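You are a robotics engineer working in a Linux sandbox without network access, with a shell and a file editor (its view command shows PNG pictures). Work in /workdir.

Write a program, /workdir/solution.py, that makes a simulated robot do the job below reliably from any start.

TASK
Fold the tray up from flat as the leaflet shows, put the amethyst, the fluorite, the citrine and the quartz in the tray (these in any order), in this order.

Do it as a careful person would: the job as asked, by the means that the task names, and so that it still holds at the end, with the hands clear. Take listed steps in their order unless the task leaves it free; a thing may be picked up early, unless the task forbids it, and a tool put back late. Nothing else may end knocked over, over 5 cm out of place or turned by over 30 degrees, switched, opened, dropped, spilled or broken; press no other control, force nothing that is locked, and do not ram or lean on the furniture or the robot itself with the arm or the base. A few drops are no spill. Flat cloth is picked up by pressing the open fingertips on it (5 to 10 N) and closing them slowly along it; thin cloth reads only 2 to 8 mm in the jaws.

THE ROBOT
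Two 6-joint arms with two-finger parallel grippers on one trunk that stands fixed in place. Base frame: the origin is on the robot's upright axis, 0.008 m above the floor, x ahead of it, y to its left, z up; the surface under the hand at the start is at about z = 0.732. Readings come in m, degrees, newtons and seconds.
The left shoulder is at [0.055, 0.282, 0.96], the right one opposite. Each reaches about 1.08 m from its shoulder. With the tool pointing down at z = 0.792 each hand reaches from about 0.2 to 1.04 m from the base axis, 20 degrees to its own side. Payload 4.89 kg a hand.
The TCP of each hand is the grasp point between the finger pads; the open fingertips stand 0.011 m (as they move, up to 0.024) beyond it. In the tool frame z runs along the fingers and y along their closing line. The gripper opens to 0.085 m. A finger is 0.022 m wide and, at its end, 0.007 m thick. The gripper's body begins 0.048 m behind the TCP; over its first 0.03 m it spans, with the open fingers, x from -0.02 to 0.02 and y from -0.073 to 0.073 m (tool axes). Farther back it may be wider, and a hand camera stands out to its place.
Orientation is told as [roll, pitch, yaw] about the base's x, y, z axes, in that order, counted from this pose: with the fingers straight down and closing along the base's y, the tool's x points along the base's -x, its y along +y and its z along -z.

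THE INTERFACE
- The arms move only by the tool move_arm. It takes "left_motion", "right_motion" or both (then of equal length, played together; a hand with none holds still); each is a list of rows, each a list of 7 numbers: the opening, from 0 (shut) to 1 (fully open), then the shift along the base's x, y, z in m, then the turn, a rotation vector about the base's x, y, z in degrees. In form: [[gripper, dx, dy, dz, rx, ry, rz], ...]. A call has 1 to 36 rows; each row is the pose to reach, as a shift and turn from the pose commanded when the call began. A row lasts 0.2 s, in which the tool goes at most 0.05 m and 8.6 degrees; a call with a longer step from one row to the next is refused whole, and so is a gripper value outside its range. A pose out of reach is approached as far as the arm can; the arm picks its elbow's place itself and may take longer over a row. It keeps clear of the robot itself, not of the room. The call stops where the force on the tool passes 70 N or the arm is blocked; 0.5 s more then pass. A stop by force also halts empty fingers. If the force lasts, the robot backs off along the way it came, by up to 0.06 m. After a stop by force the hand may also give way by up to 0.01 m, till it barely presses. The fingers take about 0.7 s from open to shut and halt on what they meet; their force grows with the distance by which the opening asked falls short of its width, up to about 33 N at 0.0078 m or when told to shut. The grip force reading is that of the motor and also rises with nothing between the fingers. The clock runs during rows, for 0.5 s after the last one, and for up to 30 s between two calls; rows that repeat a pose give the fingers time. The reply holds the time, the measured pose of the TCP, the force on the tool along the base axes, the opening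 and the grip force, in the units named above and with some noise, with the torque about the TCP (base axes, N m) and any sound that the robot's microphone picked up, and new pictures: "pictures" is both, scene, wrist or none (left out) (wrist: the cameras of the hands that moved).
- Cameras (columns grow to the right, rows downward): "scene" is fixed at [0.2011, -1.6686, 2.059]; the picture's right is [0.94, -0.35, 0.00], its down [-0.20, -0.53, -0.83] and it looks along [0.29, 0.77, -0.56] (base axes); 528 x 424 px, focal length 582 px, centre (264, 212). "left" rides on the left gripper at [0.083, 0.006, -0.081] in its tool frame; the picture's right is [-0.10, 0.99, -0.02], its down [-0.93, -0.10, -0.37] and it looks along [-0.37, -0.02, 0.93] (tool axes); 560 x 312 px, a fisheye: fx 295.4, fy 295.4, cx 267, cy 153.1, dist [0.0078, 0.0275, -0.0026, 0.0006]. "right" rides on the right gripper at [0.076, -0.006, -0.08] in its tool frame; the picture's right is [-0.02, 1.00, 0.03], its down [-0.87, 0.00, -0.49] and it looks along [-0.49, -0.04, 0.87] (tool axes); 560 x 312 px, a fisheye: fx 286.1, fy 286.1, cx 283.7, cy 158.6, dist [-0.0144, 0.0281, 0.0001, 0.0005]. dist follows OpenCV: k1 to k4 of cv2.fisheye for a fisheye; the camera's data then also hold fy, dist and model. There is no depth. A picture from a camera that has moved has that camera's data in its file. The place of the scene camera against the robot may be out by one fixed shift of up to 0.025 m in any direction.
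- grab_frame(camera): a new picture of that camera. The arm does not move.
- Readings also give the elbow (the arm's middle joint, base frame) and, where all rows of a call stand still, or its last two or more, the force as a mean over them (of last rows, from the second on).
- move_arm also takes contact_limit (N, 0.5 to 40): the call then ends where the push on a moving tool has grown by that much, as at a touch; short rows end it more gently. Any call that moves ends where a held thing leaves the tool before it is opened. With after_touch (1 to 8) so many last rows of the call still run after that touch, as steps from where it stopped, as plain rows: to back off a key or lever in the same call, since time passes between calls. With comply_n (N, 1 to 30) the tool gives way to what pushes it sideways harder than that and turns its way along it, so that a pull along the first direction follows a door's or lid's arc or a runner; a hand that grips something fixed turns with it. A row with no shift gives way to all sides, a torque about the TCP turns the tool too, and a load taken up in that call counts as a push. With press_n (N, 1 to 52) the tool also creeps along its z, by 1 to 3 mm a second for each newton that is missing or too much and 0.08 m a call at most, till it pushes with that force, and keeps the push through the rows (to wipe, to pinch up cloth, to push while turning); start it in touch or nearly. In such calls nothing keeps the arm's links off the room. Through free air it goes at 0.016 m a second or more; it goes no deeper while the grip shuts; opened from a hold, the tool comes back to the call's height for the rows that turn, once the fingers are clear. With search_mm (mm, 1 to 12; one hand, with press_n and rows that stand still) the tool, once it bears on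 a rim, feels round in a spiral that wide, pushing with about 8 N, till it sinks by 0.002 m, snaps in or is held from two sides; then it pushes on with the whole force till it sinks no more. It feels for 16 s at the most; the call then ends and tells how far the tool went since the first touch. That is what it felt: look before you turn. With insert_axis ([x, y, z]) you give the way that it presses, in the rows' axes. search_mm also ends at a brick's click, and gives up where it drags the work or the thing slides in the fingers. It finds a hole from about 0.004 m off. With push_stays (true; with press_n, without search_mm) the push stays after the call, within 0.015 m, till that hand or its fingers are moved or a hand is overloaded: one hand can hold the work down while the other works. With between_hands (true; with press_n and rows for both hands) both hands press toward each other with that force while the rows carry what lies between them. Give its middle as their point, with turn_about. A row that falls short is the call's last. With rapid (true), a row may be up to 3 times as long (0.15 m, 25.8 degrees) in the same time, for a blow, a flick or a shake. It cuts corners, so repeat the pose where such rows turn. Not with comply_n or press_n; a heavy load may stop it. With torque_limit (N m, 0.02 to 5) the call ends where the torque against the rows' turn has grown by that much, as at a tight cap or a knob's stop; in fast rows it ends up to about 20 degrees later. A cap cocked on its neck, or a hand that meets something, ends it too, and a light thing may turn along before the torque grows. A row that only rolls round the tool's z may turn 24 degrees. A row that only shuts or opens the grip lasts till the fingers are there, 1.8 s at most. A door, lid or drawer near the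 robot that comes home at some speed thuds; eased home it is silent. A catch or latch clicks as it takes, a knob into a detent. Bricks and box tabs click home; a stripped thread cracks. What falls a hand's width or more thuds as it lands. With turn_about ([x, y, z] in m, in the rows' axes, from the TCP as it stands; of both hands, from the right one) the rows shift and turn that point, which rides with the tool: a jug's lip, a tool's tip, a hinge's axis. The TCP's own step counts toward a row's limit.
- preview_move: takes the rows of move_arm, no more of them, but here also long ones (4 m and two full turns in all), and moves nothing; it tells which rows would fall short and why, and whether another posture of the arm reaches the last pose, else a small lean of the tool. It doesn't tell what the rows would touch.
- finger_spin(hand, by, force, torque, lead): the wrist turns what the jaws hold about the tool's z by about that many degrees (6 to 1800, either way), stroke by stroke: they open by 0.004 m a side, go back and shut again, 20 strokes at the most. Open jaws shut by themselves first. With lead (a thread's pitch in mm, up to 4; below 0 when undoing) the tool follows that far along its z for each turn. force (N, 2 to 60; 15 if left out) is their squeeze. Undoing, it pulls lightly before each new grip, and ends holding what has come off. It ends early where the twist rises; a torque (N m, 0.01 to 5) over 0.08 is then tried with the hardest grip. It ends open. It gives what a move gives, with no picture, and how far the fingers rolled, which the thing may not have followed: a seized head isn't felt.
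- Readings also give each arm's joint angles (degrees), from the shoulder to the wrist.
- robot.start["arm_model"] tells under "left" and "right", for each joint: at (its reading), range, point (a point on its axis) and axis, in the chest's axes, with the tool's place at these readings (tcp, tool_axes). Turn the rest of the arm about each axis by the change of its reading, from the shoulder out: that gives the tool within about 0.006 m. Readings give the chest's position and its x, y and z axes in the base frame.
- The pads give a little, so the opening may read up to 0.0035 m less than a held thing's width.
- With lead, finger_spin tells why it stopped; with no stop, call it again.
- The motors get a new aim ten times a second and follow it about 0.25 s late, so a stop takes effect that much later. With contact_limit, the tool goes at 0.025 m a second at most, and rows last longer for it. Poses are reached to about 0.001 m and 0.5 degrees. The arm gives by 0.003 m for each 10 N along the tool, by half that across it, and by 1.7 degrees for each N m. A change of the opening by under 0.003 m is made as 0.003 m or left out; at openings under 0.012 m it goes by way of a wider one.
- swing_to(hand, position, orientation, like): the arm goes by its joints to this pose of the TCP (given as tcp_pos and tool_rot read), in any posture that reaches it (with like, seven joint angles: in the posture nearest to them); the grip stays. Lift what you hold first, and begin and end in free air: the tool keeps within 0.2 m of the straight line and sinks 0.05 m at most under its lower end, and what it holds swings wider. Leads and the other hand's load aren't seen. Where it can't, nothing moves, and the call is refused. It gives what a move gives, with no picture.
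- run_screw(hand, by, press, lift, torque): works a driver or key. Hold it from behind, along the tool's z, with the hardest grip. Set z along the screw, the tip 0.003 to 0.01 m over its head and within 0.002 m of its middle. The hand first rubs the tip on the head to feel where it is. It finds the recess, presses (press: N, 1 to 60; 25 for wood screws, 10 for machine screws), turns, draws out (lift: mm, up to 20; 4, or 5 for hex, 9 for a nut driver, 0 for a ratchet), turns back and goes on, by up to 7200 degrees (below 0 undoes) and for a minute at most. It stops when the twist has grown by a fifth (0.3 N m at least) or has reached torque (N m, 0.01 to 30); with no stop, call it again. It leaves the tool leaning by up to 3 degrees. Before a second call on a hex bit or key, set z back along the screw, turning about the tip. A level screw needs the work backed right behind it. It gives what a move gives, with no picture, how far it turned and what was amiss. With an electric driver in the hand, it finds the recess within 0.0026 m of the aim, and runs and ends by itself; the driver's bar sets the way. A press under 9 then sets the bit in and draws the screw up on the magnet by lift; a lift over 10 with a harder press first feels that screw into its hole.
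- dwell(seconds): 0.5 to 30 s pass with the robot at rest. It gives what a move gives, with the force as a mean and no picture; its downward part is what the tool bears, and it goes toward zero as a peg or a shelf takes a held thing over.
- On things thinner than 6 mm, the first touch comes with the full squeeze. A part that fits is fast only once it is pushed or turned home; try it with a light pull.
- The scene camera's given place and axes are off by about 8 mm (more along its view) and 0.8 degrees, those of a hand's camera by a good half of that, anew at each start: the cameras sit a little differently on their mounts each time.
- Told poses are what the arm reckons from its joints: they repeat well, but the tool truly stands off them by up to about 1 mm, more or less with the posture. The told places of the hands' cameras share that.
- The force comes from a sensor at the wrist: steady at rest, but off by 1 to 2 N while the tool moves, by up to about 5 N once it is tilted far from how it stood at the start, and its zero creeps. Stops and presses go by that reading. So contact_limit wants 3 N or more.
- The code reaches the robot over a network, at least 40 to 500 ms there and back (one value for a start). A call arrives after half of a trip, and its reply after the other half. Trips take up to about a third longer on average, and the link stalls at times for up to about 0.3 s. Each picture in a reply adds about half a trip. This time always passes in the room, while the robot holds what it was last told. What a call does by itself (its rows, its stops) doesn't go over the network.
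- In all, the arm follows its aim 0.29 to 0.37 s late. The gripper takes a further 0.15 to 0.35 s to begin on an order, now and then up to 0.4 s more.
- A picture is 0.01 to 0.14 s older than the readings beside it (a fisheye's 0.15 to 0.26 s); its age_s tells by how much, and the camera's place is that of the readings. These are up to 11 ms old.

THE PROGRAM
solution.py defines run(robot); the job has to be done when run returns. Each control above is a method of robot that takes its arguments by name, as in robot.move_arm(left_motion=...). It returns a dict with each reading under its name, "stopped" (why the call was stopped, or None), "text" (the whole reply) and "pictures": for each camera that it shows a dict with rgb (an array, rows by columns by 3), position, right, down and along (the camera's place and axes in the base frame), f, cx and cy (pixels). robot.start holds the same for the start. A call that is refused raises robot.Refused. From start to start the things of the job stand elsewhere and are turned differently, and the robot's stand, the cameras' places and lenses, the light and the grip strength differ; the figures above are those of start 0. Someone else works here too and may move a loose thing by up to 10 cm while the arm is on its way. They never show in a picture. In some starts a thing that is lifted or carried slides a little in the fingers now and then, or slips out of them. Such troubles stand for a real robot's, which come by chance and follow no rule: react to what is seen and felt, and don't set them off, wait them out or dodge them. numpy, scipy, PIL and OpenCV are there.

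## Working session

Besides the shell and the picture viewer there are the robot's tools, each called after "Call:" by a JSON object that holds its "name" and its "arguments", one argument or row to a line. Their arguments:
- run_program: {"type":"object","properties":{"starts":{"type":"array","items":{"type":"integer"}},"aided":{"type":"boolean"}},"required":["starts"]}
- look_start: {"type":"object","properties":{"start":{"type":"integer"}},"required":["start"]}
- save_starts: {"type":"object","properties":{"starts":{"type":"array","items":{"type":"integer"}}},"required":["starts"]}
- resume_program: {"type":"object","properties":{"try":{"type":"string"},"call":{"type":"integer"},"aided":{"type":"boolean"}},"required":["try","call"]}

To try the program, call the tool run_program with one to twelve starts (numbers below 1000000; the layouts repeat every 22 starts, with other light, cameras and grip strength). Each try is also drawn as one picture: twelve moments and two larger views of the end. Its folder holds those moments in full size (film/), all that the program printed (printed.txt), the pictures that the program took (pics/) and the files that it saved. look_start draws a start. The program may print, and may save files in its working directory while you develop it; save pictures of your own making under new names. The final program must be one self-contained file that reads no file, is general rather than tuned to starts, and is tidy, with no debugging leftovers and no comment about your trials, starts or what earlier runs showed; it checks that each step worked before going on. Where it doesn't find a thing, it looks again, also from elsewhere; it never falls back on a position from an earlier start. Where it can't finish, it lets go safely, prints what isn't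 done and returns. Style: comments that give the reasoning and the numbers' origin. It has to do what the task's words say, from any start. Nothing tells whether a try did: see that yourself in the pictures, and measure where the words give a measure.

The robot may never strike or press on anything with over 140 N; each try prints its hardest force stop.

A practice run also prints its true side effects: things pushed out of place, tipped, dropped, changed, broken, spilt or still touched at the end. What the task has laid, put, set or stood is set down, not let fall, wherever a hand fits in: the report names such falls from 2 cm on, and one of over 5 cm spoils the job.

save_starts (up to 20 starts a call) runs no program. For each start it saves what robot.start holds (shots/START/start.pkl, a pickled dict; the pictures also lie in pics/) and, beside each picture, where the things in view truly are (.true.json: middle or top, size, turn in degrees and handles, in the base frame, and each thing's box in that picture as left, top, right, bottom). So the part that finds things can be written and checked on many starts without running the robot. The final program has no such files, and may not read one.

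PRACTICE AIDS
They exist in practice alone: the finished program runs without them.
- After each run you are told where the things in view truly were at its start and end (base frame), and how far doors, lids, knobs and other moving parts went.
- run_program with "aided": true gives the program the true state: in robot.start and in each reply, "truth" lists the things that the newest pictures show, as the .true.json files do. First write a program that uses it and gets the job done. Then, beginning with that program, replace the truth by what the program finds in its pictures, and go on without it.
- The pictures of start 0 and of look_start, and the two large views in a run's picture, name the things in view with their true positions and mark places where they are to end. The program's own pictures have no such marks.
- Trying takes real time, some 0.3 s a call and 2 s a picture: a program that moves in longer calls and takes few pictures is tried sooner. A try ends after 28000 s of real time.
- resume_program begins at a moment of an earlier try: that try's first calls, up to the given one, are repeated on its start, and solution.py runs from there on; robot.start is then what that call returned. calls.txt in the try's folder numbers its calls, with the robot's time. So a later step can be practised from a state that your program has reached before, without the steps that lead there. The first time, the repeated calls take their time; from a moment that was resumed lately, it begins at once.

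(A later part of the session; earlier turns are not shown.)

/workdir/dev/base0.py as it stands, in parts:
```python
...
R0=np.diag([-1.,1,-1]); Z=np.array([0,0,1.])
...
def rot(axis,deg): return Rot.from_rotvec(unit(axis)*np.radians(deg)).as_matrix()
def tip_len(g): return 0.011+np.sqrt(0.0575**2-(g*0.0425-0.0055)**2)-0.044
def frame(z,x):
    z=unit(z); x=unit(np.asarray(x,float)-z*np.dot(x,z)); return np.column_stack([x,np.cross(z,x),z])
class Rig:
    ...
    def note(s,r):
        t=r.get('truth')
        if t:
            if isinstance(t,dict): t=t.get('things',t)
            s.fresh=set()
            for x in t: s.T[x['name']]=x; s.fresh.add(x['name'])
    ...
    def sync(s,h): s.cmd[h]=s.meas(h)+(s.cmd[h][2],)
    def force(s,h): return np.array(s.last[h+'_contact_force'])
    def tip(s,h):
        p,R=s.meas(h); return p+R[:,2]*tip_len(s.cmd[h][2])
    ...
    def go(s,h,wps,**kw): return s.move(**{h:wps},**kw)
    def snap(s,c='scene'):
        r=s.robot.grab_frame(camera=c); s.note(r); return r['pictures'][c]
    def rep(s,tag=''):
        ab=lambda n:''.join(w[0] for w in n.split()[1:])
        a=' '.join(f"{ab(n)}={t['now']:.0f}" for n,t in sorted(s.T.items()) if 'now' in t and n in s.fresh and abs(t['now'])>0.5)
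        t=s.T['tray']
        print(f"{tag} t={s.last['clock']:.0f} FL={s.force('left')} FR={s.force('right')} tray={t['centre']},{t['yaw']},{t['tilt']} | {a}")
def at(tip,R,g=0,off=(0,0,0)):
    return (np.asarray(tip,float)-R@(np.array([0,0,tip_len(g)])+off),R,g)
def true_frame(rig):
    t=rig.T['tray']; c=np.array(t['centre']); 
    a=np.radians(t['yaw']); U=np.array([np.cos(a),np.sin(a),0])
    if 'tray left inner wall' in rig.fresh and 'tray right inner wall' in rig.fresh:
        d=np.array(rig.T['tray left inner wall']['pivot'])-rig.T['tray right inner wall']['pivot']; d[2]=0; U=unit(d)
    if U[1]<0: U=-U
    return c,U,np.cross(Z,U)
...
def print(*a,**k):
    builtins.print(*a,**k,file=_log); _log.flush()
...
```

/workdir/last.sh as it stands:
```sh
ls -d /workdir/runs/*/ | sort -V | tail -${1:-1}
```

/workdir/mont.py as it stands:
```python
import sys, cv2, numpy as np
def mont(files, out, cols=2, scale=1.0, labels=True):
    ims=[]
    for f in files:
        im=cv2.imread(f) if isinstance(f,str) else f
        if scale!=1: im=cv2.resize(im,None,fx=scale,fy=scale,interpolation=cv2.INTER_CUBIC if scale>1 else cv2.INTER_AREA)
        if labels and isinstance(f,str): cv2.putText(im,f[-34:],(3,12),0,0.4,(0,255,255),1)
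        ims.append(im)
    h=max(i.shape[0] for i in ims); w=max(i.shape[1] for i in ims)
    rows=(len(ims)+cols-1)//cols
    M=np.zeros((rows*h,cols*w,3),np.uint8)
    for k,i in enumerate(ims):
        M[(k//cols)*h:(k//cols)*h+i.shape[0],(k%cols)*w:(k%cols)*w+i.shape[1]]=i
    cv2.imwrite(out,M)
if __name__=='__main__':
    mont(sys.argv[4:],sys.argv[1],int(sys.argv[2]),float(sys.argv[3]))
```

View /workdir/tmp/a.png

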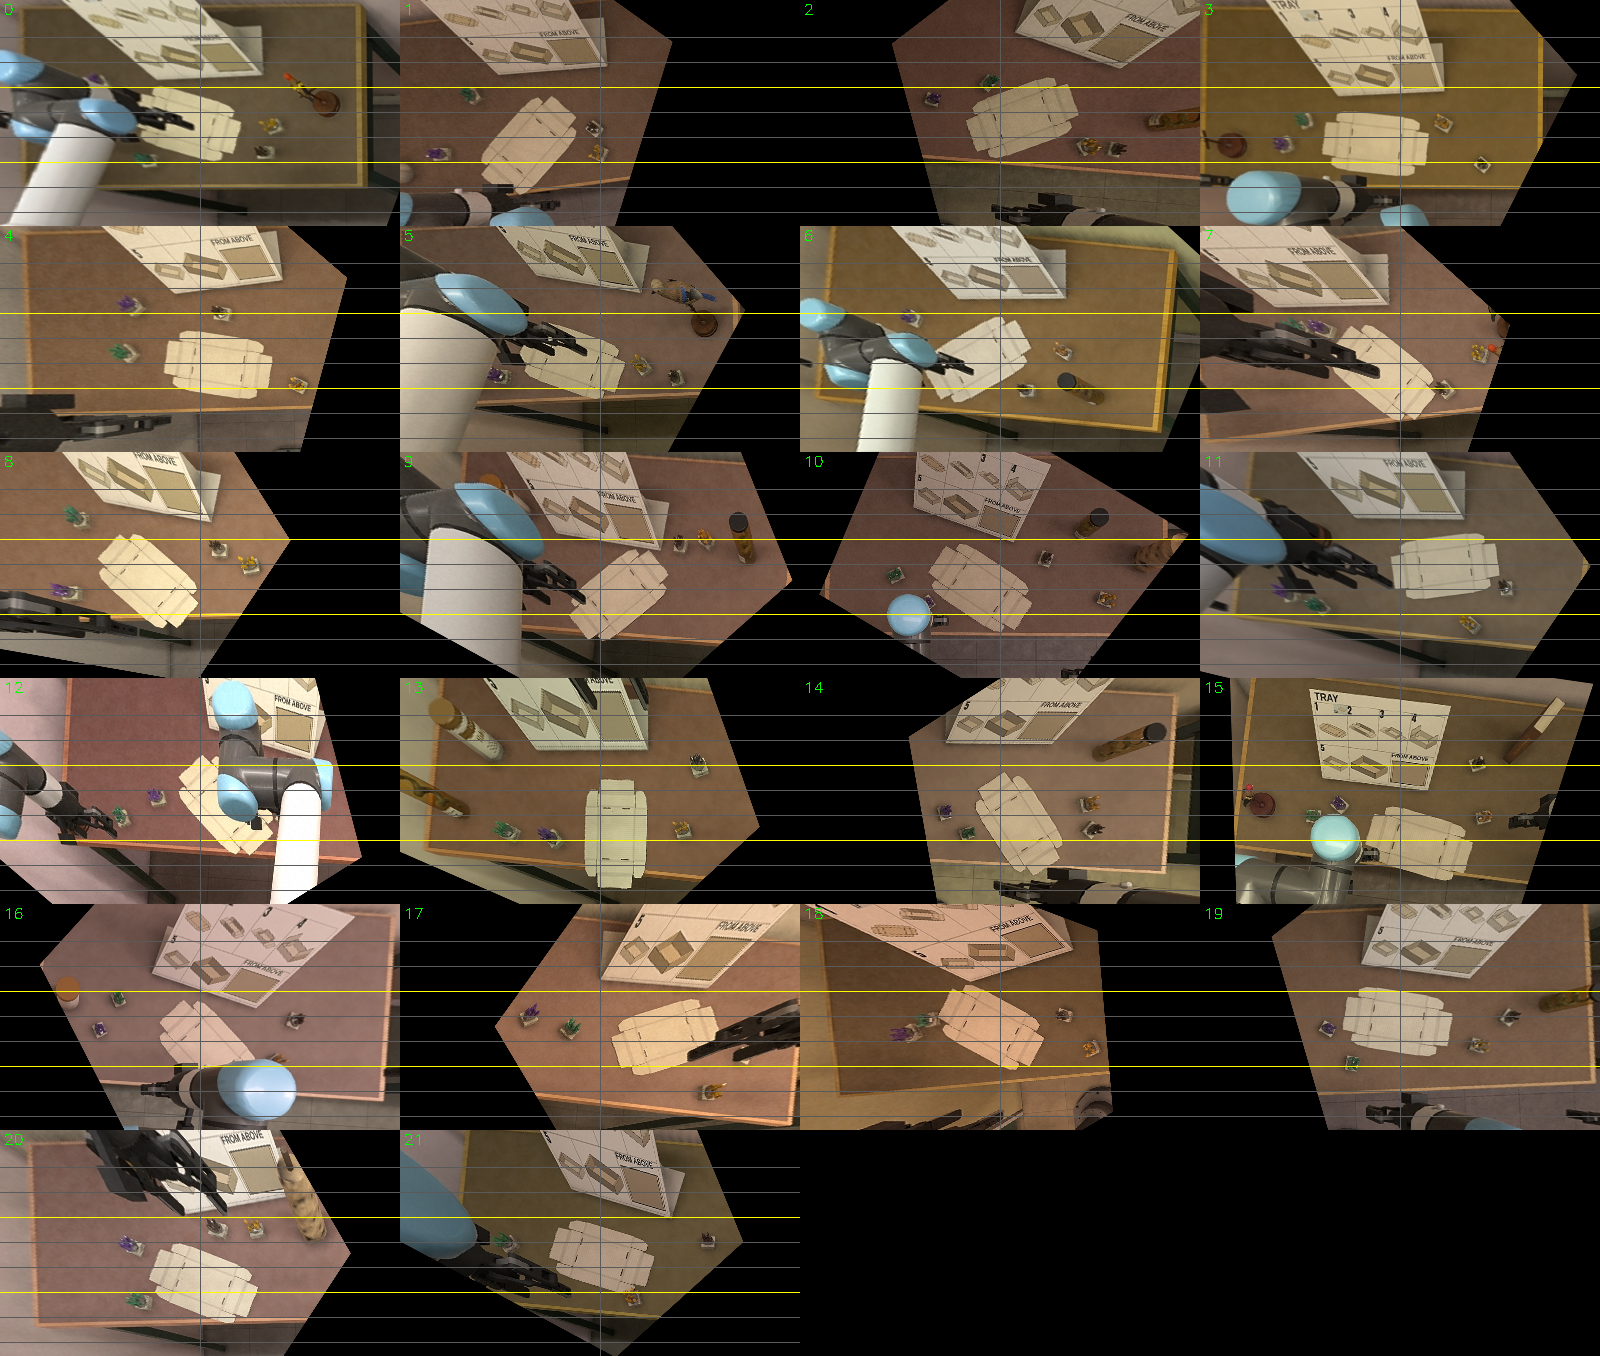

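```bash
cd /workdir && cat > dev/e2.py <<'EOF'
def run(robot):
    rig=Rig(robot)
    c,U,V=true_frame(rig)   # U to the left, V toward the robot
    c[2]-=0.0015
    P=lambda u,v,z:c+U*u+V*v+Z*z
    def upd(): c[:2]=rig.T['tray']['centre'][:2]
    def Q(h): upd(); q=rig.tip(h)-c; return str(np.round(np.array([q@U,q@V,q[2]])*1000,1))
    def dwell(t):
        r_=robot.dwell(seconds=t); rig.last=r_; rig.note(r_)
    X=np.array([1.,0,0]);Y=np.array([0,1.,0])
    q=np.array([0.66,-0.2,c[2]])
    rig.go('right',[at(q+Z*0.15,R0),at(q+Z*0.03,R0)])
    for ax,nm,angs in ((X,'roll',[0,10,20,30,45,-10,-20,-30,-45]),(Y,'pitch',[0,-5,-10,-20,-30,-45,5,10,20,30])):
        for a in angs:
            R=rot(ax,a)@R0
            rig.go('right',[at(q+Z*0.013,R)],hold=2); rig.sync('right')
            rig.go('right',[at(q-Z*0.005,R)],speed=0.01,contact_limit=4)
            rig.go('right',[rig.cmd['right']],hold=4,press_n=4,push_stays=True,insert_axis=[0,0,-1])
            print(nm,a,np.round((rig.tip('right')-q)*1000,1),rig.force('right'),rig.last['right_moment'],rig.last['right_grip_width'])
    rig.go('right',[at(q+Z*0.15,R0)]); rig.sync('right')
    # drag
    RL=frame(-Z,V)
    rig.go('left',[at(P(0,0,0.1),RL,1),at(P(0,0,0.012),RL,1)],hold=2)
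    rig.go('left',[at(P(0,0,-0.01),RL,1)],speed=0.01,contact_limit=4)
    rig.go('left',[rig.cmd['left']],hold=4,press_n=8,push_stays=True); rig.rep('press'+Q('left'))
    p=rig.cmd['left'][0].copy(); p[:2]=[0.66,0.05]
    rig.go('left',[(p,R0,1)],speed=0.05,press_n=8); rig.rep('drag'+Q('left'))
    U[:]=Y; V[:]=-X
    RL=frame(-Z*np.cos(0.6)-U*np.sin(0.6),V)
    rig.go('left',[(p+Z*0.03,R0,1)],hold=2); rig.sync('left')
    rig.go('left',[at(P(0.04,-0.02,0.015),RL)],hold=4)
    rig.go('left',[at(P(0.04,-0.02,-0.01),RL)],speed=0.01,contact_limit=4)
    rig.go('left',[rig.cmd['left']],hold=5,press_n=20,push_stays=True,insert_axis=[0,0,-1])
    rig.rep('pressL'+Q('left'))
    RR=frame(-Z*np.cos(0.9)-V*np.sin(0.9),V)
    off=np.array([-0.011,0,0])
    rig.go('right',[at(P(0,0.16,0.1),RR),at(P(0,0.14,-0.02),RR,0,off)],hold=2)
    rig.snap('scene')
    for v,z in [(0.1,-0.01),(0.1,0),(0.095,0.01),(0.09,0.02),(0.085,0.03)]:
        rig.go('right',[at(P(0,0.11,-0.02),RR,0,off),at(P(0,v,z),RR,0,off)],speed=0.05,hold=4)
        rig.rep(f'push {v} {z}'+Q('right'))
        rig.go('right',[at(P(0,0.11,-0.02),RR,0,off)],speed=0.1,hold=4)
        rig.rep('  rel')
    RR=frame(-Z,V)
    rig.go('right',[at(P(0,0.13,0.002),RR,0,off)])
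    for v,z in [(0.085,0.015),(0.075,0.03),(0.069,0.03),(0.06,0.03),(0.05,0.028),(0.04,0.02)]:
        rig.go('right',[at(P(0,0.11,0.002),RR,0,off),at(P(0,v,z),RR,0,off)],speed=0.05,hold=4)
        rig.rep(f'push {v} {z}'+Q('right'))
        rig.go('right',[at(P(0,0.13,z),RR,0,off)],speed=0.1,hold=4)
        rig.rep('  rel')
    for k in range(3):
        dwell(10); rig.rep('10s')
    rig.snap('scene'); rig.snap('right'); rig.snap('left')
EOF
cat dev/base0.py dev/e2.py > solution.py
```

```text
(no output)
```

Call:
{"name": "run_program", "arguments": {
  "starts": [3],
  "aided": true
}}

```text
start 3: the program ran to its end; ended at 242 s after 98 calls; force stops 0; side effects: mn tray is still touched; picture: runs/010_start3/film.png
truly, at the start (base frame, m): tray middle [0.781, 0.079, 0.747], turned -96.0 degrees; amethyst middle [0.774, 0.43, 0.768], turned 24.0 degrees; tray inside top [0.785, 0.079, 0.748], turned -96.0 degrees; fluorite middle [0.867, 0.351, 0.767], turned -156.0 degrees; citrine middle [0.859, -0.192, 0.768], turned 62.0 degrees; quartz middle [0.699, -0.346, 0.766], turned -129.0 degrees; tray left front ear middle [0.703, 0.218, 0.747], turned to 0.0 degrees (shut 90.0, open 0.0); tray left inner wall middle [0.8, 0.26, 0.747], turned to 0.0 degrees (shut 90.0, open 0.0); tray right front ear middle [0.676, -0.041, 0.747], turned to 0.0 degrees (shut 90.0, open 0.0); tray left wall top middle [0.797, 0.233, 0.747], turned to 0.0 degrees (shut 90.0, open 0.0); tray left outer wall middle [0.794, 0.206, 0.747], turned to 0.0 degrees (shut 90.0, open 0.0); tray right inner wall middle [0.762, -0.102, 0.747], turned to 0.0 degrees (shut 90.0, open 0.0); tray right wall top middle [0.765, -0.075, 0.747], turned to 0.0 degrees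 (shut 90.0, open 0.0); tray right outer wall middle [0.768, -0.048, 0.747], turned to 0.0 degrees (shut 90.0, open 0.0); mounted finch middle [0.769, 0.64, 0.822], turned 106.0 degrees; tray front wall middle [0.689, 0.089, 0.747], turned to 0.0 degrees (shut 90.0, open 0.0)
truly, at the end (base frame, m): tray middle [0.696, 0.058, 0.747], turned -83.0 degrees; amethyst middle [0.774, 0.43, 0.768], turned 24.0 degrees; tray inside top [0.7, 0.058, 0.748], turned -83.0 degrees; fluorite middle [0.867, 0.351, 0.767], turned -156.0 degrees; citrine middle [0.859, -0.192, 0.768], turned 62.0 degrees; quartz middle [0.699, -0.346, 0.766], turned -129.0 degrees; tray front wall middle [0.62, 0.048, 0.77], turned to 71.5 degrees (shut 90.0, open 0.0); tray left outer wall middle [0.68, 0.184, 0.747], turned to 0.1 degrees (shut 90.0, open 0.0); tray back wall middle [0.788, 0.069, 0.748], turned to 1.2 degrees (shut 90.0, open 0.0); tray left wall top middle [0.677, 0.211, 0.747], turned to -0.0 degrees (shut 90.0, open 0.0); tray left back ear middle [0.771, 0.198, 0.747], turned to 0.0 degrees (shut 90.0, open 0.0); tray left front ear middle [0.604, 0.178, 0.768], turned to -1.2 degrees (shut 90.0, open 0.0); tray left inner wall middle [0.674, 0.238, 0.747], turned to -0.0 degrees (shut 90.0, open 0.0); tray right front ear middle [0.636, -0.081, 0.768], turned to -1.2 degrees (shut 90.0, open 0.0); tray right outer wall middle [0.711, -0.069, 0.747], turned to 0.1 degrees (shut 90.0, open 0.0); tray right back ear middle [0.803, -0.061, 0.747], turned to 0.0 degrees (shut 90.0, open 0.0)
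truly, parts that move: tray left front ear turns from 90 (shut) to 0 (open) degrees: 0 at the start, -2 to 0 on the way, -1.2 at the end; tray left inner wall turns from 90 (shut) to 0 (open) degrees: 0 at the start, 0 to 0 on the way, -0 at the end; tray right front ear turns from 90 (shut) to 0 (open) degrees: 0 at the start, -2 to 0 on the way, -1.2 at the end; tray left wall top turns from 90 (shut) to 0 (open) degrees: 0 at the start, 0 to 0 on the way, -0 at the end; tray left outer wall turns from 90 (shut) to 0 (open) degrees: 0 at the start, 0 to 0.3 on the way, 0.1 at the end; tray right inner wall turns from 90 (shut) to 0 (open) degrees: 0 at the start, 0 to 0 on the way, -0 at the end; tray right wall top turns from 90 (shut) to 0 (open) degrees: 0 at the start, 0 to 0 on the way, 0 at the end; tray right outer wall turns from 90 (shut) to 0 (open) degrees: 0 at the start, 0 to 0.1 on the way, 0.1 at the end
```

```bash
cd /workdir; cat $(./last.sh)/log.txt;  python3 mont.py tmp/a.png 2 1 $(ls $(./last.sh)/pics/*.png | tail -4)
```

```text
roll 0 [ 0.1  0.1 -0.3] [-1.4 -0.3  4.9] [-0.03, 0.01, 0.02] 0.0
roll 10 [ 0.5 -0.   0.3] [-0.8 -0.6  3.6] [0.08, -0.05, 0.0] 0.0
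roll 20 [-0.1  0.   0.9] [-1.5 -1.   3.4] [0.15, -0.14, -0.03] 0.0
roll 30 [-0.1 -0.2  1.6] [-0.8 -1.9  2.1] [0.14, -0.11, -0.07] 0.0
roll 45 [-0.5 -0.4  3. ] [-1.7 -3.   3.8] [-0.07, -0.18, -0.17] 0.0
roll -10 [0.4 0.4 0.1] [-0.8  0.1  4.4] [-0.09, 0.12, 0.03] 0.0
roll -20 [ 0.3 -0.1  1. ] [-0.3  0.1  4.5] [-0.18, 0.19, -0.03] 0.0
roll -30 [ 0.1 -0.1  1.8] [-0.4  0.5  3.7] [-0.34, 0.2, -0.03] 0.0
roll -45 [-0.1  0.2  2.9] [0.3 0.9 4. ] [-0.44, 0.16, -0.17] 0.0
pitch 0 [ 0.3  0.2 -0.4] [-0.5 -0.1  3. ] [0.0, 0.0, 0.04] 0.0
pitch -5 [-0.1 -0.4  0.4] [-1.  -0.1  4.6] [-0.02, 0.05, 0.03] 0.0
pitch -10 [0.1 0.1 1.4] [-0.2 -0.2  2.7] [0.01, 0.04, 0.01] 0.0
pitch -20 [0.1 0.2 3.4] [-1.  -0.4  4.8] [-0.05, 0.01, 0.0] 0.0
pitch -30 [-0.2 -0.2  5.1] [ 0.1 -1.   5.2] [0.07, 0.09, 0.08] 0.0
pitch -45 [-0.2  0.2  7.7] [ 0.4 -1.1  3.9] [0.12, 0.11, 0.12] 0.0
pitch 5 [0.  0.1 0.3] [-0.4  0.1  3. ] [-0.01, -0.01, 0.02] 0.0
pitch 10 [-0.4  0.5  1.2] [-0.7  0.3  3.2] [-0.04, -0.04, 0.02] 0.0
pitch 20 [ 0.3 -0.   3.4] [-0.9  0.1  5. ] [-0.04, 0.1, 0.03] 0.0
pitch 30 [-0.1 -0.2  5.1] [-1.5  0.6  5.2] [-0.07, -0.04, 0.03] 0.0
press[-0.1 -0.1  2.3] t=128 FL=[-2.2 -0.1  8.8] FR=[-0.1  0.5  0.1] tray=[0.781, 0.079, 0.747],-96.0,0 | 
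drag[-9.  12.2  2.5] t=131 FL=[2.4 1.2 6.9] FR=[-0.1  0.5  0.3] tray=[0.675, 0.058, 0.747],-90.0,0 | 
pressL[ 40.1 -21.2   3.6] t=140 FL=[-4.7 -2.3 21.6] FR=[-0.1  0.5 -0.1] tray=[0.674, 0.058, 0.747],-90.0,0 | 
push 0.1 -0.01[ -0.2 107.7 -19. ] t=147 FL=[-3.4 -2.3 19.1] FR=[-2.7 -1.7  0.3] tray=[0.674, 0.058, 0.747],-90.0,0 | fw=3
  rel t=149 FL=[-3.3 -2.4 19.2] FR=[ 0.2 -0.8  1.3] tray=[0.674, 0.058, 0.747],-90.0,0 | fw=1
push 0.1 0[ -0.4 111.   -9.8] t=152 FL=[ 0.3 -0.9 20.5] FR=[-4.8 -3.  -3. ] tray=[0.676, 0.058, 0.747],-90.0,0 | fw=10
  rel t=154 FL=[ 0.3 -0.8 20.6] FR=[ 0.1 -1.2  1.2] tray=[0.676, 0.058, 0.747],-90.0,0 | fw=1
push 0.095 0.01[  0.  105.5   0.2] t=157 FL=[ 3.7 -1.8 19.6] FR=[-6.4 -2.4 -2.1] tray=[0.677, 0.058, 0.747],-90.0,0 | fw=25
  rel t=159 FL=[ 3.7 -1.7 19.8] FR=[ 0.4 -1.   1.3] tray=[0.677, 0.058, 0.747],-90.0,0 | fw=9
push 0.09 0.02[ 0.2 98.9  9.3] t=162 FL=[ 3.5 -1.8 20. ] FR=[-4.1 -1.6 -4.2] tray=[0.677, 0.058, 0.747],-90.0,0 | fw=39
  rel t=164 FL=[ 3.4 -1.7 19.9] FR=[ 0.6 -1.3  1.4] tray=[0.677, 0.058, 0.747],-90.0,0 | fw=17
push 0.085 0.03[-0.4 93.2 18.9] t=167 FL=[ 4.  -1.1 20.5] FR=[-4.5 -1.8 -5.8] tray=[0.677, 0.058, 0.75],-90.0,2 | bw=2 fw=49
  rel t=170 FL=[ 2.8  0.  20.2] FR=[ 0.2 -1.3  1.4] tray=[0.677, 0.058, 0.747],-90.0,0 | bw=1 fw=23
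push 0.085 0.015[ -0.1 103.9  16.3] t=175 FL=[ 6.9 -0.1 19.2] FR=[-7.8  0.8  3.6] tray=[0.683, 0.059, 0.747],-88.0,0 | bw=1 fw=62
  rel t=177 FL=[ 6.  -0.2 19.8] FR=[0.5 0.3 0.3] tray=[0.683, 0.059, 0.747],-88.0,0 | bw=1 fw=30
push 0.075 0.03[ 0.  87.6 28.3] t=180 FL=[ 6.4 -0.2 19.7] FR=[-4.7  0.9 -0.3] tray=[0.683, 0.059, 0.747],-88.0,0 | bw=1 fw=83
  rel t=182 FL=[ 6.  -0.2 19.9] FR=[ 0.2  0.1 -0.3] tray=[0.683, 0.059, 0.747],-88.0,0 | bw=1 fw=42
push 0.069 0.03[-0.  82.1 28.4] t=186 FL=[ 5.7 -0.3 19.8] FR=[-4.9  0.9 -0.6] tray=[0.683, 0.059, 0.747],-88.0,0 | bw=1 fw=90
  rel t=188 FL=[ 5.5 -0.2 20.1] FR=[ 0.4  0.  -0.1] tray=[0.683, 0.059, 0.747],-88.0,0 | bw=1 fw=47
push 0.06 0.03[ 1.1 74.6 28.2] t=192 FL=[ 6.7 -1.4 19.8] FR=[-7.9  0.8  0.1] tray=[0.684, 0.058, 0.747],-88.0,0 | bw=1 fw=105
  rel t=195 FL=[ 6.1 -1.2 20.1] FR=[0.5 0.4 0.6] tray=[0.684, 0.058, 0.747],-88.0,0 | bw=1 fw=54
push 0.05 0.028[-0.2 66.6 28. ] t=199 FL=[ 6.8 -0.9 19.4] FR=[-6.5  0.6  0.3] tray=[0.688, 0.058, 0.747],-86.0,0 | bw=1 fw=119
  rel t=201 FL=[ 6.1 -0.8 19.8] FR=[0.3 0.3 0. ] tray=[0.688, 0.058, 0.747],-86.0,0 | bw=1 fw=62
push 0.04 0.02[ 0.1 61.4 21.1] t=205 FL=[ 7.9  2.4 19.1] FR=[-9.  -0.3  2.7] tray=[0.696, 0.058, 0.747],-83.0,0 | bw=1 fw=135 lfe=-2 rfe=-2
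  rel t=208 FL=[ 7.1  2.4 19.8] FR=[0.  0.3 0.2] tray=[0.696, 0.058, 0.747],-83.0,0 | bw=1 fw=72 lfe=-1 rfe=-1
10s t=219 FL=[ 6.4  2.  20. ] FR=[-0.2  0.3  0.2] tray=[0.696, 0.058, 0.747],-83.0,0 | bw=1 fw=72 lfe=-1 rfe=-1
10s t=230 FL=[ 5.5  1.5 19.9] FR=[0.2 0.2 0.4] tray=[0.696, 0.058, 0.747],-83.0,0 | bw=1 fw=72 lfe=-1 rfe=-1
10s t=240 FL=[ 5.2  1.6 20.1] FR=[ 0.4  0.3 -0.1] tray=[0.696, 0.058, 0.747],-83.0,0 | bw=1 fw=72 lfe=-1 rfe=-1
```

View /workdir/tmp/a.png

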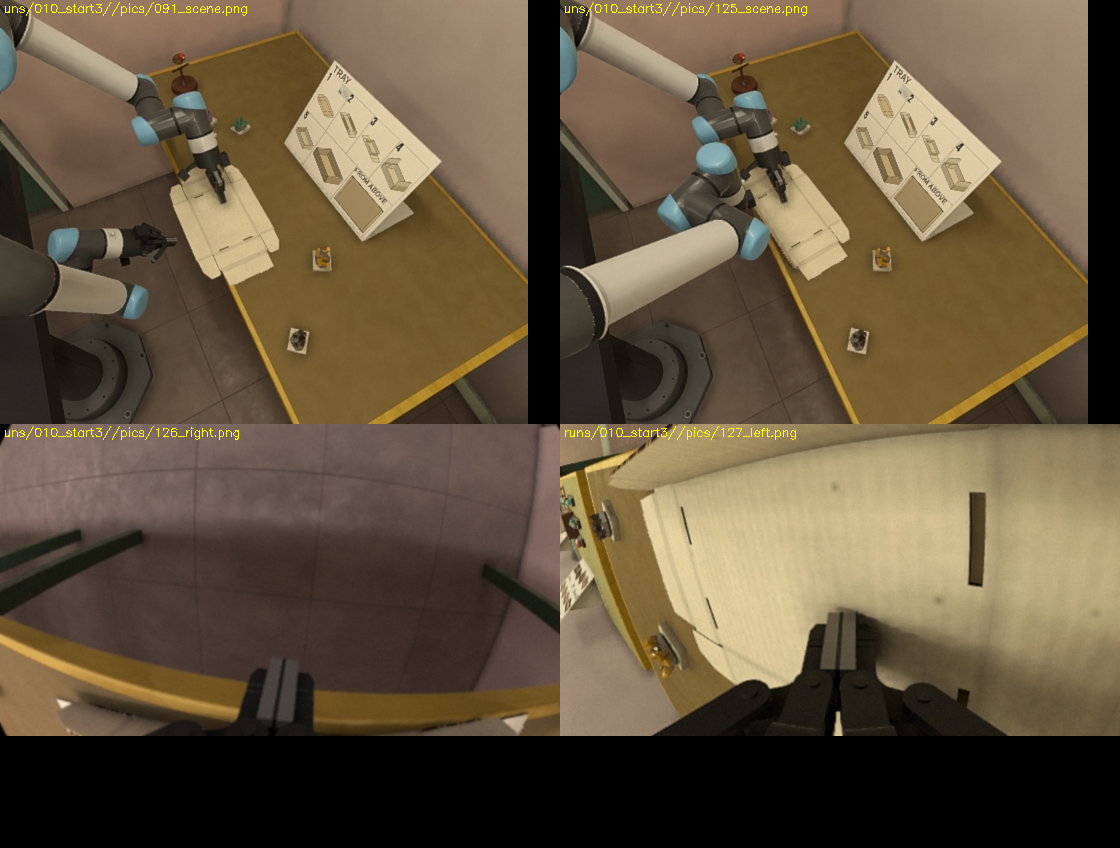

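```bash
cd /workdir
cat > dev/e3.py <<'EOF'
rad=np.radians
class Job:
    def __init__(s,robot):
        s.rig=Rig(robot); s.robot=robot; s.upd(); s.z={'left':0,'right':0}
    def upd(s):
        c,s.U,s.V=true_frame(s.rig); 
        if not hasattr(s,'c'): s.z0=c[2]-0.0018
        c[2]=s.z0; s.c=c
    def P(s,u,v,z): return s.c+s.U*u+s.V*v+Z*z
    def Q(s,h): q=s.rig.tip(h)-s.c; return ' '+str(np.round(np.array([q@s.U,q@s.V,q[2]])*1000,1))+f" w={s.rig.last[h+'_grip_width']}"
    def lean(s,h,deg,vdeg=0):
        e=1 if h=='left' else -1
        return frame(-Z-s.U*e*np.tan(rad(deg))-s.V*np.tan(rad(vdeg)),s.V)
    def away(s,h):
        rig=s.rig; p,R,g=rig.cmd[h]
        rig.go(h,[(np.array([p[0],p[1],max(p[2],s.z0+0.11)]),R,g)],hold=2); rig.sync(h)
    def park(s,h):
        e=1 if h=='left' else -1
        s.away(h); s.rig.go(h,[at(s.P(e*0.2,0,0.14),s.lean(h,20))])
    def hold(s,h,u,v,N=35,lean=33):
        rig=s.rig; R=s.lean(h,lean); s.upd()
        rig.go(h,[at(s.P(u,v,0.09),R),at(s.P(u,v,0.009),R)],hold=1)
        rig.go(h,[rig.cmd[h]],hold=7,press_n=N,push_stays=True,insert_axis=[0,0,-1]); rig.rep('hold'+s.Q(h)); s.upd()
    def touch(s,h,tip,R,g,off):
        rig=s.rig
        rig.go(h,[at(tip+Z*0.09,R,g,off),at(tip+Z*0.008,R,g,off)],hold=2); rig.sync(h)
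        rig.go(h,[at(tip-Z*0.01,R,g,off)],speed=0.01,contact_limit=3); rig.rep('touch'+s.Q(h))
        return rig.last['stopped']
    def edge_lift(s,h,D,r,N,stages):
        rig=s.rig
        rig.go(h,[rig.cmd[h]],hold=8,press_n=N,insert_axis=list(-D),push_stays=True); rig.rep('edge'+s.Q(h))
        for t0,t1 in zip(stages,stages[1:]):
            p,R,g=rig.cmd[h]; a0=rad(t0)
            w=[(p+D*r*(np.cos(a)-np.cos(a0))+Z*r*(np.sin(a)-np.sin(a0)),R,g) for a in rad(np.linspace(t0,t1,5)[1:])]
            a=rad((t0+t1)/2)
            rig.go(h,w,press_n=N,insert_axis=list(-(D*np.cos(a)+Z*np.sin(a))),push_stays=True)
            rig.rep(f'arc{t1}'+s.Q(h))
        p,R,g=rig.cmd[h]
        rig.go(h,[(p+D*0.035+Z*0.005,R,g)],speed=0.08,hold=2); rig.sync(h); rig.rep('released'+s.Q(h)); s.upd()
    def long_wall(s,sg):
        rig=s.rig; h='right'
        s.hold('left',0.045,0,40)
        R=s.lean(h,0); off=np.array([-sg*0.0113,0,0])
        s.touch(h,s.P(0.01,sg*0.123,0),R,0,off)
        s.edge_lift(h,sg*s.V,0.048,20,[0,20,40,55])
        R=s.lean(h,15); u=-0.04
        w=[at(s.P(u,sg*0.125,0.03),R,0,off),at(s.P(u,sg*0.12,0.005),R,0,off)]
        rig.go(h,w)
        def pt(th):
            a=rad(th)
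            if th<=90: return at(s.P(u,sg*(0.069+0.048*np.cos(a)+0.0014*np.sin(a)),np.interp(th,[25,60,90],[0.005,0.027,0.037])),R,0,off)
            return at(s.P(u,sg*(0.069+0.036*np.cos(a)+0.0014*np.sin(a)),0.0022+0.036*np.sin(a)-0.0014*np.cos(a)),R,0,off)
        for ths in (range(30,91,10),range(100,141,10),range(150,171,10)):
            rig.go(h,[pt(t) for t in ths],speed=0.03); rig.rep(f'push{ths[-1]}'+s.Q(h))
        rig.go(h,[pt(t) for t in range(160,60,-15)],hold=1); rig.rep('back'+s.Q(h))
        s.away(h)
    def ears(s,h):
        rig=s.rig; e=1 if h=='left' else -1
        R=s.lean(h,22)
        for sg in (1,-1):
            s.upd()
            def pt(th):
                a=rad(th); r=0.038; m=0.0014+0.006*abs(np.sin(a))+0.0113*abs(np.cos(a))
                return at(s.P(e*(0.1+r*np.cos(a)+m*np.sin(a)),sg*(0.069-r*np.sin(a)+m*np.cos(a)),0.013),R)
            p=pt(-20)
            rig.go(h,[(p[0]+Z*0.07,R,0),p])
            for ths in (range(-10,51,10),range(60,111,10),range(120,171,10)):
                rig.go(h,[pt(t) for t in ths],speed=0.05); rig.rep(f'ear{ths[-1]}'+s.Q(h))
            rig.go(h,[pt(t) for t in range(155,60,-15)]); rig.rep('back'+s.Q(h))
            s.away(h)
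    def flap(s,h):
        rig=s.rig; e=1 if h=='left' else -1; s.upd()
        R=s.lean(h,8); off=np.array([0,e*0.0425,0])
        s.touch(h,s.P(e*0.210,0,0),R,1,off)
        s.edge_lift(h,e*s.U,0.1,7,[0,15,30,45,60])
        s.away(h)
    def roll(s,h):
        rig=s.rig; e=1 if h=='left' else -1; s.upd()
        def pose(u,z,lam,w): return at(s.P(e*u,0,z),s.lean(h,lam),w/0.085,np.array([0,-e*(w/2+0.0035),-0.0035]))
        d=0.033; m=0.0049
        def up(th):
            a=rad(th); r=0.0546+d
            return pose(0.103+r*np.cos(a)+m*np.sin(a),0.0014+r*np.sin(a)-m*np.cos(a),np.interp(th,[20,90],[45,30]),np.interp(th,[30,80],[0,0.046]))
        def over(ps):
            a=rad(ps); hu,r=(0.103,d+0.0066) if ps<=90 else (0.0964,d)
            u=hu-r*np.sin(a)+m*np.cos(a); z=0.0494+r*np.cos(a)+m*np.sin(a)
            lam=np.interp(ps,[0,90,140],[30,25,0])
            w=0.046 if ps<90 else (0.105-u+0.0035*np.sin(rad(lam)))/np.cos(rad(lam))-0.0035
            return pose(u,z,lam,w)
        rig.go(h,[pose(0.23,0.1,45,0),pose(0.225,0.02,45,0)],hold=2); rig.sync(h)
        for ths in (range(15,56,10),range(60,91,10)):
            rig.go(h,[up(t) for t in ths],speed=0.06); rig.rep(f'up{ths[-1]}'+s.Q(h))
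        for ps in ([10,20,30,40],[50,60,70],[80,90],[100,110],[120,130],[140,150],[160],[170],[180]):
            rig.go(h,[over(t) for t in ps],speed=0.02,hold=1); rig.rep(f'over{ps[-1]}'+s.Q(h))
            if ps[-1] in (90,150,180): rig.snap('left' if e<0 else 'right')
        p,R,g=rig.cmd[h]
        rig.go(h,[(p,R,0)],hold=3); rig.rep('pinch'+s.Q(h))
        rig.go(h,[(p,R,0.35)],hold=3); rig.rep('open'+s.Q(h))
        s.away(h); rig.rep('away')
    def look(s):
        s.rig.go('left',[s.rig.cmd['left']],pictures='both'); s.rig.rep('LOOK')
def run(robot):
    j=Job(robot); rig=j.rig
    RL=frame(-Z,j.V)
    rig.go('left',[at(j.P(0,0,0.1),RL,1),at(j.P(0,0,0.008),RL,1)],hold=2)
    rig.go('left',[rig.cmd['left']],hold=6,press_n=12,push_stays=True)
    p=rig.cmd['left'][0].copy(); p[:2]=[0.685,0.03]
    rig.go('left',[(p,R0,1)],speed=0.04,press_n=12); rig.rep('drag')
    j.away('left')
    j.long_wall(-1); j.away('left')
    j.long_wall(1); j.look()
    j.ears('right'); j.look()
    j.flap('right')
    j.park('left'); j.hold('right',-0.03,0,25)
    j.ears('left'); j.flap('left'); j.look()
    j.roll('left'); j.look()
    j.park('right'); j.hold('left',0.02,0,25,25)
    j.roll('right'); j.park('left'); j.look()
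EOF
cat dev/base0.py dev/e3.py > solution.py
```

```text
(no output)
```

Call:
{"name": "run_program", "arguments": {
  "starts": [3],
  "aided": true
}}

```text
start 3: the program ran to its end; ended at 268 s after 128 calls; force stops 4, the hardest at 91 N; side effects: mn tray hangs over the edge; picture: runs/011_start3/film.png
truly, at the start (base frame, m): tray middle [0.781, 0.079, 0.747], turned -96.0 degrees; amethyst middle [0.774, 0.43, 0.768], turned 24.0 degrees; tray inside top [0.785, 0.079, 0.748], turned -96.0 degrees; fluorite middle [0.867, 0.351, 0.767], turned -156.0 degrees; citrine middle [0.859, -0.192, 0.768], turned 62.0 degrees; quartz middle [0.699, -0.346, 0.766], turned -129.0 degrees; tray left front ear middle [0.703, 0.218, 0.747], turned to 0.0 degrees (shut 90.0, open 0.0); tray left inner wall middle [0.8, 0.26, 0.747], turned to 0.0 degrees (shut 90.0, open 0.0); tray right front ear middle [0.676, -0.041, 0.747], turned to 0.0 degrees (shut 90.0, open 0.0); tray left wall top middle [0.797, 0.233, 0.747], turned to 0.0 degrees (shut 90.0, open 0.0); tray left outer wall middle [0.794, 0.206, 0.747], turned to 0.0 degrees (shut 90.0, open 0.0); tray right inner wall middle [0.762, -0.102, 0.747], turned to 0.0 degrees (shut 90.0, open 0.0); tray right wall top middle [0.765, -0.075, 0.747], turned to 0.0 degrees (shut 90.0, open 0.0); tray right outer wall middle [0.768, -0.048, 0.747], turned to 0.0 degrees (shut 90.0, open 0.0); mounted finch middle [0.769, 0.64, 0.822], turned 106.0 degrees; tray front wall middle [0.689, 0.089, 0.747], turned to 0.0 degrees (shut 90.0, open 0.0)
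truly, at the end (base frame, m): tray middle [0.657, 0.025, 0.747], turned -80.0 degrees; amethyst middle [0.774, 0.43, 0.768], turned 24.0 degrees; tray inside top [0.661, 0.025, 0.748], turned -80.0 degrees; fluorite middle [0.867, 0.351, 0.767], turned -156.0 degrees; citrine middle [0.859, -0.192, 0.768], turned 62.0 degrees; quartz middle [0.699, -0.346, 0.766], turned -129.0 degrees; tray right outer wall middle [0.68, -0.101, 0.747], turned to 0.5 degrees (shut 90.0, open 0.0); tray right back ear middle [0.758, -0.09, 0.768], turned to -9.9 degrees (shut 90.0, open 0.0); tray right wall top middle [0.684, -0.128, 0.747], turned to 0.1 degrees (shut 90.0, open 0.0); tray right inner wall middle [0.689, -0.154, 0.748], turned to 0.1 degrees (shut 90.0, open 0.0); tray right front ear middle [0.588, -0.116, 0.761], turned to -31.0 degrees (shut 90.0, open 0.0); tray back wall middle [0.73, 0.037, 0.771], turned to 78.6 degrees (shut 90.0, open 0.0); tray front wall middle [0.579, 0.011, 0.769], turned to 64.3 degrees (shut 90.0, open 0.0); tray left inner wall middle [0.626, 0.204, 0.747], turned to -0.0 degrees (shut 90.0, open 0.0); tray left wall top middle [0.631, 0.177, 0.747], turned to -0.0 degrees (shut 90.0, open 0.0); tray left back ear middle [0.712, 0.166, 0.768], turned to -10.2 degrees (shut 90.0, open 0.0)
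truly, parts that move: tray left front ear turns from 90 (shut) to 0 (open) degrees: 0 at the start, -42.1 to 0.1 on the way, -22 at the end; tray left inner wall turns from 90 (shut) to 0 (open) degrees: 0 at the start, 0 to 0 on the way, -0 at the end; tray right front ear turns from 90 (shut) to 0 (open) degrees: 0 at the start, -42.1 to 0 on the way, -31 at the end; tray left wall top turns from 90 (shut) to 0 (open) degrees: 0 at the start, 0 to 0 on the way, -0 at the end; tray left outer wall turns from 90 (shut) to 0 (open) degrees: 0 at the start, 0 to 1 on the way, 0 at the end; tray right inner wall turns from 90 (shut) to 0 (open) degrees: 0 at the start, 0 to 0.1 on the way, 0.1 at the end; tray right wall top turns from 90 (shut) to 0 (open) degrees: 0 at the start, 0 to 0.1 on the way, 0.1 at the end; tray right outer wall turns from 90 (shut) to 0 (open) degrees: 0 at the start, 0 to 1 on the way, 0.5 at the end
```

```bash
cd /workdir; cat $(./last.sh)/log.txt | head -60
```

```text
drag t=10 FL=[4.2 1.  9.9] FR=[0.1 0.  0.1] tray=[0.692, 0.039, 0.747],-92.0,0 | 
hold [45.6  0.   3.6] w=0.0 t=18 FL=[-8.5 -1.4 39.2] FR=[ 0.4  0.  -0.1] tray=[0.691, 0.039, 0.747],-91.0,0 | 
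touch [  10.2 -134.8   -0.2] w=0.0 t=25 FL=[-7.5 -1.7 39. ] FR=[-0.8  0.5  1.3] tray=[0.691, 0.039, 0.747],-92.0,0 | 
edge [   8.8 -125.9    2.4] w=0.0 t=27 FL=[-12.4   0.8  40. ] FR=[19.9  1.7 -0.4] tray=[0.689, 0.039, 0.747],-93.0,0 | bw=2
arc20 [   8.7 -122.5   18.7] w=0.0 t=29 FL=[-12.5   0.8  39.6] FR=[18.7 -0.8  0.7] tray=[0.689, 0.039, 0.747],-93.0,0 | bw=23
arc40 [   9.2 -111.6   35.1] w=0.0 t=31 FL=[-11.8   0.8  39.4] FR=[15.3 -2.3  7.6] tray=[0.689, 0.039, 0.747],-93.0,0 | bw=46
arc55 [  9.3 -98.3  44.2] w=0.0 t=32 FL=[-11.5   0.3  38.8] FR=[10.9 -1.9 12.1] tray=[0.689, 0.039, 0.747],-93.0,0 | bw=66
released [   9.8 -127.6   39.4] w=0.0 t=34 FL=[-11.5   0.2  39. ] FR=[-0.2  0.5 -0.3] tray=[0.689, 0.039, 0.747],-93.0,0 | bw=31
push90 [-39.5 -82.3  36.3] w=0.0 t=40 FL=[-11.1   1.9  39. ] FR=[ 3.5 -0.9 -1.5] tray=[0.689, 0.039, 0.747],-93.0,0 | bw=89
push140 [-39.7 -55.8  28.8] w=0.0 t=43 FL=[-10.6   1.8  39. ] FR=[ 5.4 -0.9  2.6] tray=[0.689, 0.039, 0.747],-93.0,0 | bw=134
push170 [-39.7 -50.1  22.2] w=0.0 t=45 FL=[-9.3  1.5 38.2] FR=[ 7.4 -2.  20. ] tray=[0.689, 0.039, 0.747],-93.0,0 | bw=147 lbe=-28 rbe=-28
back [-39.7 -97.5  30.5] w=0.0 t=48 FL=[-10.    1.4  38.7] FR=[-0.8 -1.   0.6] tray=[0.689, 0.039, 0.747],-93.0,0 | bw=79 lbe=-14 rbe=-14
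hold [45.  -0.3  3.7] w=0.0 t=56 FL=[-10.3  -2.   41.5] FR=[-1.1 -1.3  1.1] tray=[0.689, 0.039, 0.747],-93.0,0 | bw=79 lbe=-14 rbe=-14
touch [ 10.6 134.6  -9.9] w=0.0 t=62 FL=[-9.1 -1.9 39.1] FR=[ 0.2  0.3 -0.4] tray=[0.689, 0.039, 0.747],-93.0,0 | bw=79 lbe=-14 rbe=-14
edge [ 10.2 121.2 -10.3] w=0.0 t=64 FL=[ 2.5  2.1 39.9] FR=[-18.2   0.    2.2] tray=[0.696, 0.041, 0.747],-91.0,0 | bw=79 lbe=-14 rbe=-14
arc20 [  9.4 117.1   3. ] w=0.0 t=66 FL=[ 6.9  2.1 38.6] FR=[-20.3  -2.9  -1.5] tray=[0.698, 0.041, 0.747],-91.0,0 | bw=79 fw=15 lbe=-14 rbe=-14
arc40 [  9.6 106.6  21.7] w=0.0 t=68 FL=[ 8.4  1.5 38.2] FR=[-18.2  -4.    7.6] tray=[0.699, 0.041, 0.747],-91.0,0 | bw=79 fw=42 lbe=-14 rbe=-14
arc55 [11.4 91.8 27.3] w=0.0 t=70 FL=[ 8.   1.5 38.7] FR=[-7.2 -0.3  3.7] tray=[0.699, 0.041, 0.747],-91.0,0 | bw=79 fw=65 lbe=-14
released [ 10.3 122.3  28.7] w=0.0 t=72 FL=[ 7.3  1.7 39.3] FR=[0.2 0.3 0. ] tray=[0.699, 0.041, 0.747],-91.0,0 | bw=79 fw=31 lbe=-14 rbe=-14
push90 [-39.7  82.8  35.8] w=0.0 t=77 FL=[ 7.3  1.3 39.1] FR=[-4.9 -0.1 -1. ] tray=[0.699, 0.041, 0.747],-91.0,0 | bw=79 fw=88 lbe=-14
push140 [-39.6  56.   27.4] w=0.0 t=80 FL=[ 7.5  1.2 38.9] FR=[-7.1 -2.   2.9] tray=[0.699, 0.041, 0.747],-91.0,0 | bw=79 fw=134 lbe=-14
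push170 [-39.7  49.   19.1] w=0.0 t=82 FL=[ 7.2  1.9 40.4] FR=[-18.7  -4.9  21.4] tray=[0.699, 0.041, 0.747],-91.0,0 | bw=79 fw=151 lbe=-14 lfe=-42 rfe=-42
back [-39.7  98.5  30.3] w=0.0 t=84 FL=[ 5.9  1.9 41.8] FR=[-0.4 -1.3  1. ] tray=[0.699, 0.041, 0.747],-91.0,0 | bw=79 fw=81 lbe=-14 lfe=-31 rfe=-31
LOOK t=87 FL=[ 5.7  1.8 41.8] FR=[-0.7 -0.7  1. ] tray=[0.699, 0.041, 0.747],-91.0,0 | bw=79 fw=81 lbe=-14 lfe=-31 rfe=-31
   >> ['stops so far: 1, the hardest at 70 N', 'stopped in row 5 (left hand): the force on the tool passed its limit at 70 N (the readings are from after the stop); the commanded pose is now the measured one']
   >> ['stops so far: 2, the hardest at 72 N', 'stopped in row 5 (right hand): the force on the tool passed its limit at 72 N (the readings are from after the stop); the commanded pose is now the measured one']
ear50 [-133.1   90.6   39.1] w=0.0 t=91 FL=[ 2.  -1.4  2.4] FR=[-1.9 -3.7  4.7] tray=[0.699, 0.042, 0.747],-90.0,0 | bw=79 fw=77 lbe=-14 lfe=-31 rfe=-33 row=1
   >> ['stops so far: 2, the hardest at 72 N']
ear110 [-96.6  31.   13.4] w=0.0 t=95 FL=[ 1.6 -2.6  2. ] FR=[-1.1 -1.4  0.9] tray=[0.7, 0.042, 0.747],-90.0,0 | bw=79 fw=78 lbe=-14 lfe=-31 rfe=-32 row=1
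   >> ['stops so far: 2, the hardest at 72 N']
ear170 [-64.4  50.2  13.2] w=0.0 t=97 FL=[ 0.8 -2.4  2.2] FR=[-1.4 -1.6  1.3] tray=[0.7, 0.042, 0.747],-90.0,0 | bw=79 fw=78 lbe=-14 lfe=-31 rfe=-32 row=1
   >> ['stops so far: 2, the hardest at 72 N']
back [-126.1   40.6   13.4] w=0.0 t=100 FL=[ 1.  -2.1  1.9] FR=[-0.6 -2.   1.5] tray=[0.7, 0.042, 0.747],-90.0,0 | bw=79 fw=78 lbe=-14 lfe=-31 rfe=-32 row=1
   >> ['stops so far: 2, the hardest at 72 N']
   >> ['stops so far: 2, the hardest at 72 N']
   >> ['stops so far: 2, the hardest at 72 N']
ear50 [-134.4  -48.4   13.2] w=0.0 t=106 FL=[ 0.5 -1.1  2.3] FR=[ 0.  -1.9  1.5] tray=[0.672, 0.042, 0.747],-98.0,0 | bw=74 fw=79 lbe=-10 rbe=-4
   >> ['stops so far: 2, the hardest at 72 N']
ear110 [-96.7 -29.6  13. ] w=0.0 t=108 FL=[ 0.5 -1.6  1.6] FR=[-0.7 -1.8  1.2] tray=[0.664, 0.045, 0.747],-104.0,0 | bw=80 fw=79 lbe=-10 lfe=-32 rbe=-10
   >> ['stops so far: 2, the hardest at 72 N']
ear170 [-64.7 -49.   12.8] w=0.0 t=110 FL=[ 0.5 -1.6  2. ] FR=[-0.8 -1.4  1.3] tray=[0.664, 0.045, 0.747],-104.0,0 | bw=79 fw=80 lbe=-10 lfe=-32 rbe=-10
   >> ['stops so far: 2, the hardest at 72 N']
back [-126.3  -39.3   13.3] w=0.0 t=112 FL=[ 1.  -1.5  2. ] FR=[-1.6 -1.3  1.4] tray=[0.664, 0.045, 0.747],-104.0,0 | bw=79 fw=80 lbe=-10 lfe=-32 rbe=-10
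   >> ['stops so far: 2, the hardest at 72 N']
   >> ['stops so far: 2, the hardest at 72 N']
LOOK t=115 FL=[ 0.5 -1.4  2. ] FR=[-0.8 -1.2  1.7] tray=[0.664, 0.045, 0.747],-104.0,0 | bw=79 fw=80 lbe=-10 lfe=-32 rbe=-10
   >> ['stops so far: 2, the hardest at 72 N']
   >> ['stops so far: 2, the hardest at 72 N']
touch [-167.5   -0.     6.5] w=0.0848 t=120 FL=[ 1.  -1.6  1.5] FR=[-0.3 -0.4  1.4] tray=[0.664, 0.045, 0.747],-104.0,0 | bw=79 fw=80 lbe=-10 rbe=-10 rfe=-31
   >> ['stops so far: 2, the hardest at 72 N']
edge [-156.8    0.5    6.7] w=0.0852 t=123 FL=[ 0.9 -1.2  1.4] FR=[-0.3 -1.2  0.9] tray=[0.665, 0.05, 0.747],-104.0,0 | bw=79 fw=80 lbe=-10 rbe=-10 rfe=-31
   >> ['stops so far: 2, the hardest at 72 N']
arc15 [-146.9   -0.1   32.3] w=0.0848 t=124 FL=[ 1.  -1.4  1.1] FR=[ 0.  -0.1  0.7] tray=[0.665, 0.052, 0.747],-104.0,0 | bw=79 fw=80 lbe=-10 rbe=-10 rfe=-31 row=1
   >> ['stops so far: 2, the hardest at 72 N']
arc30 [-128.4    0.4   53.5] w=0.0848 t=126 FL=[ 1.2 -1.7  1.3] FR=[-0.6 -0.5  0. ] tray=[0.665, 0.052, 0.747],-104.0,0 | bw=79 fw=80 lbe=-10 rbe=-10 rfe=-31 row=1
   >> ['stops so far: 2, the hardest at 72 N']
arc45 [-106.9    0.3   69.7] w=0.0848 t=128 FL=[ 1.1 -1.7  1.1] FR=[-0.4 -0.4  0.2] tray=[0.665, 0.052, 0.747],-104.0,0 | bw=79 fw=80 lbe=-10 rbe=-10 rfe=-31 row=1
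   >> ['stops so far: 2, the hardest at 72 N']
arc60 [-79.7   0.3  78. ] w=0.0848 t=130 FL=[ 1.1 -1.5  0.9] FR=[-0.6 -0.6  0.5] tray=[0.665, 0.052, 0.747],-104.0,0 | bw=79 fw=80 lbe=-10 rbe=-10 rfe=-31 row=1
   >> ['stops so far: 2, the hardest at 72 N']
```

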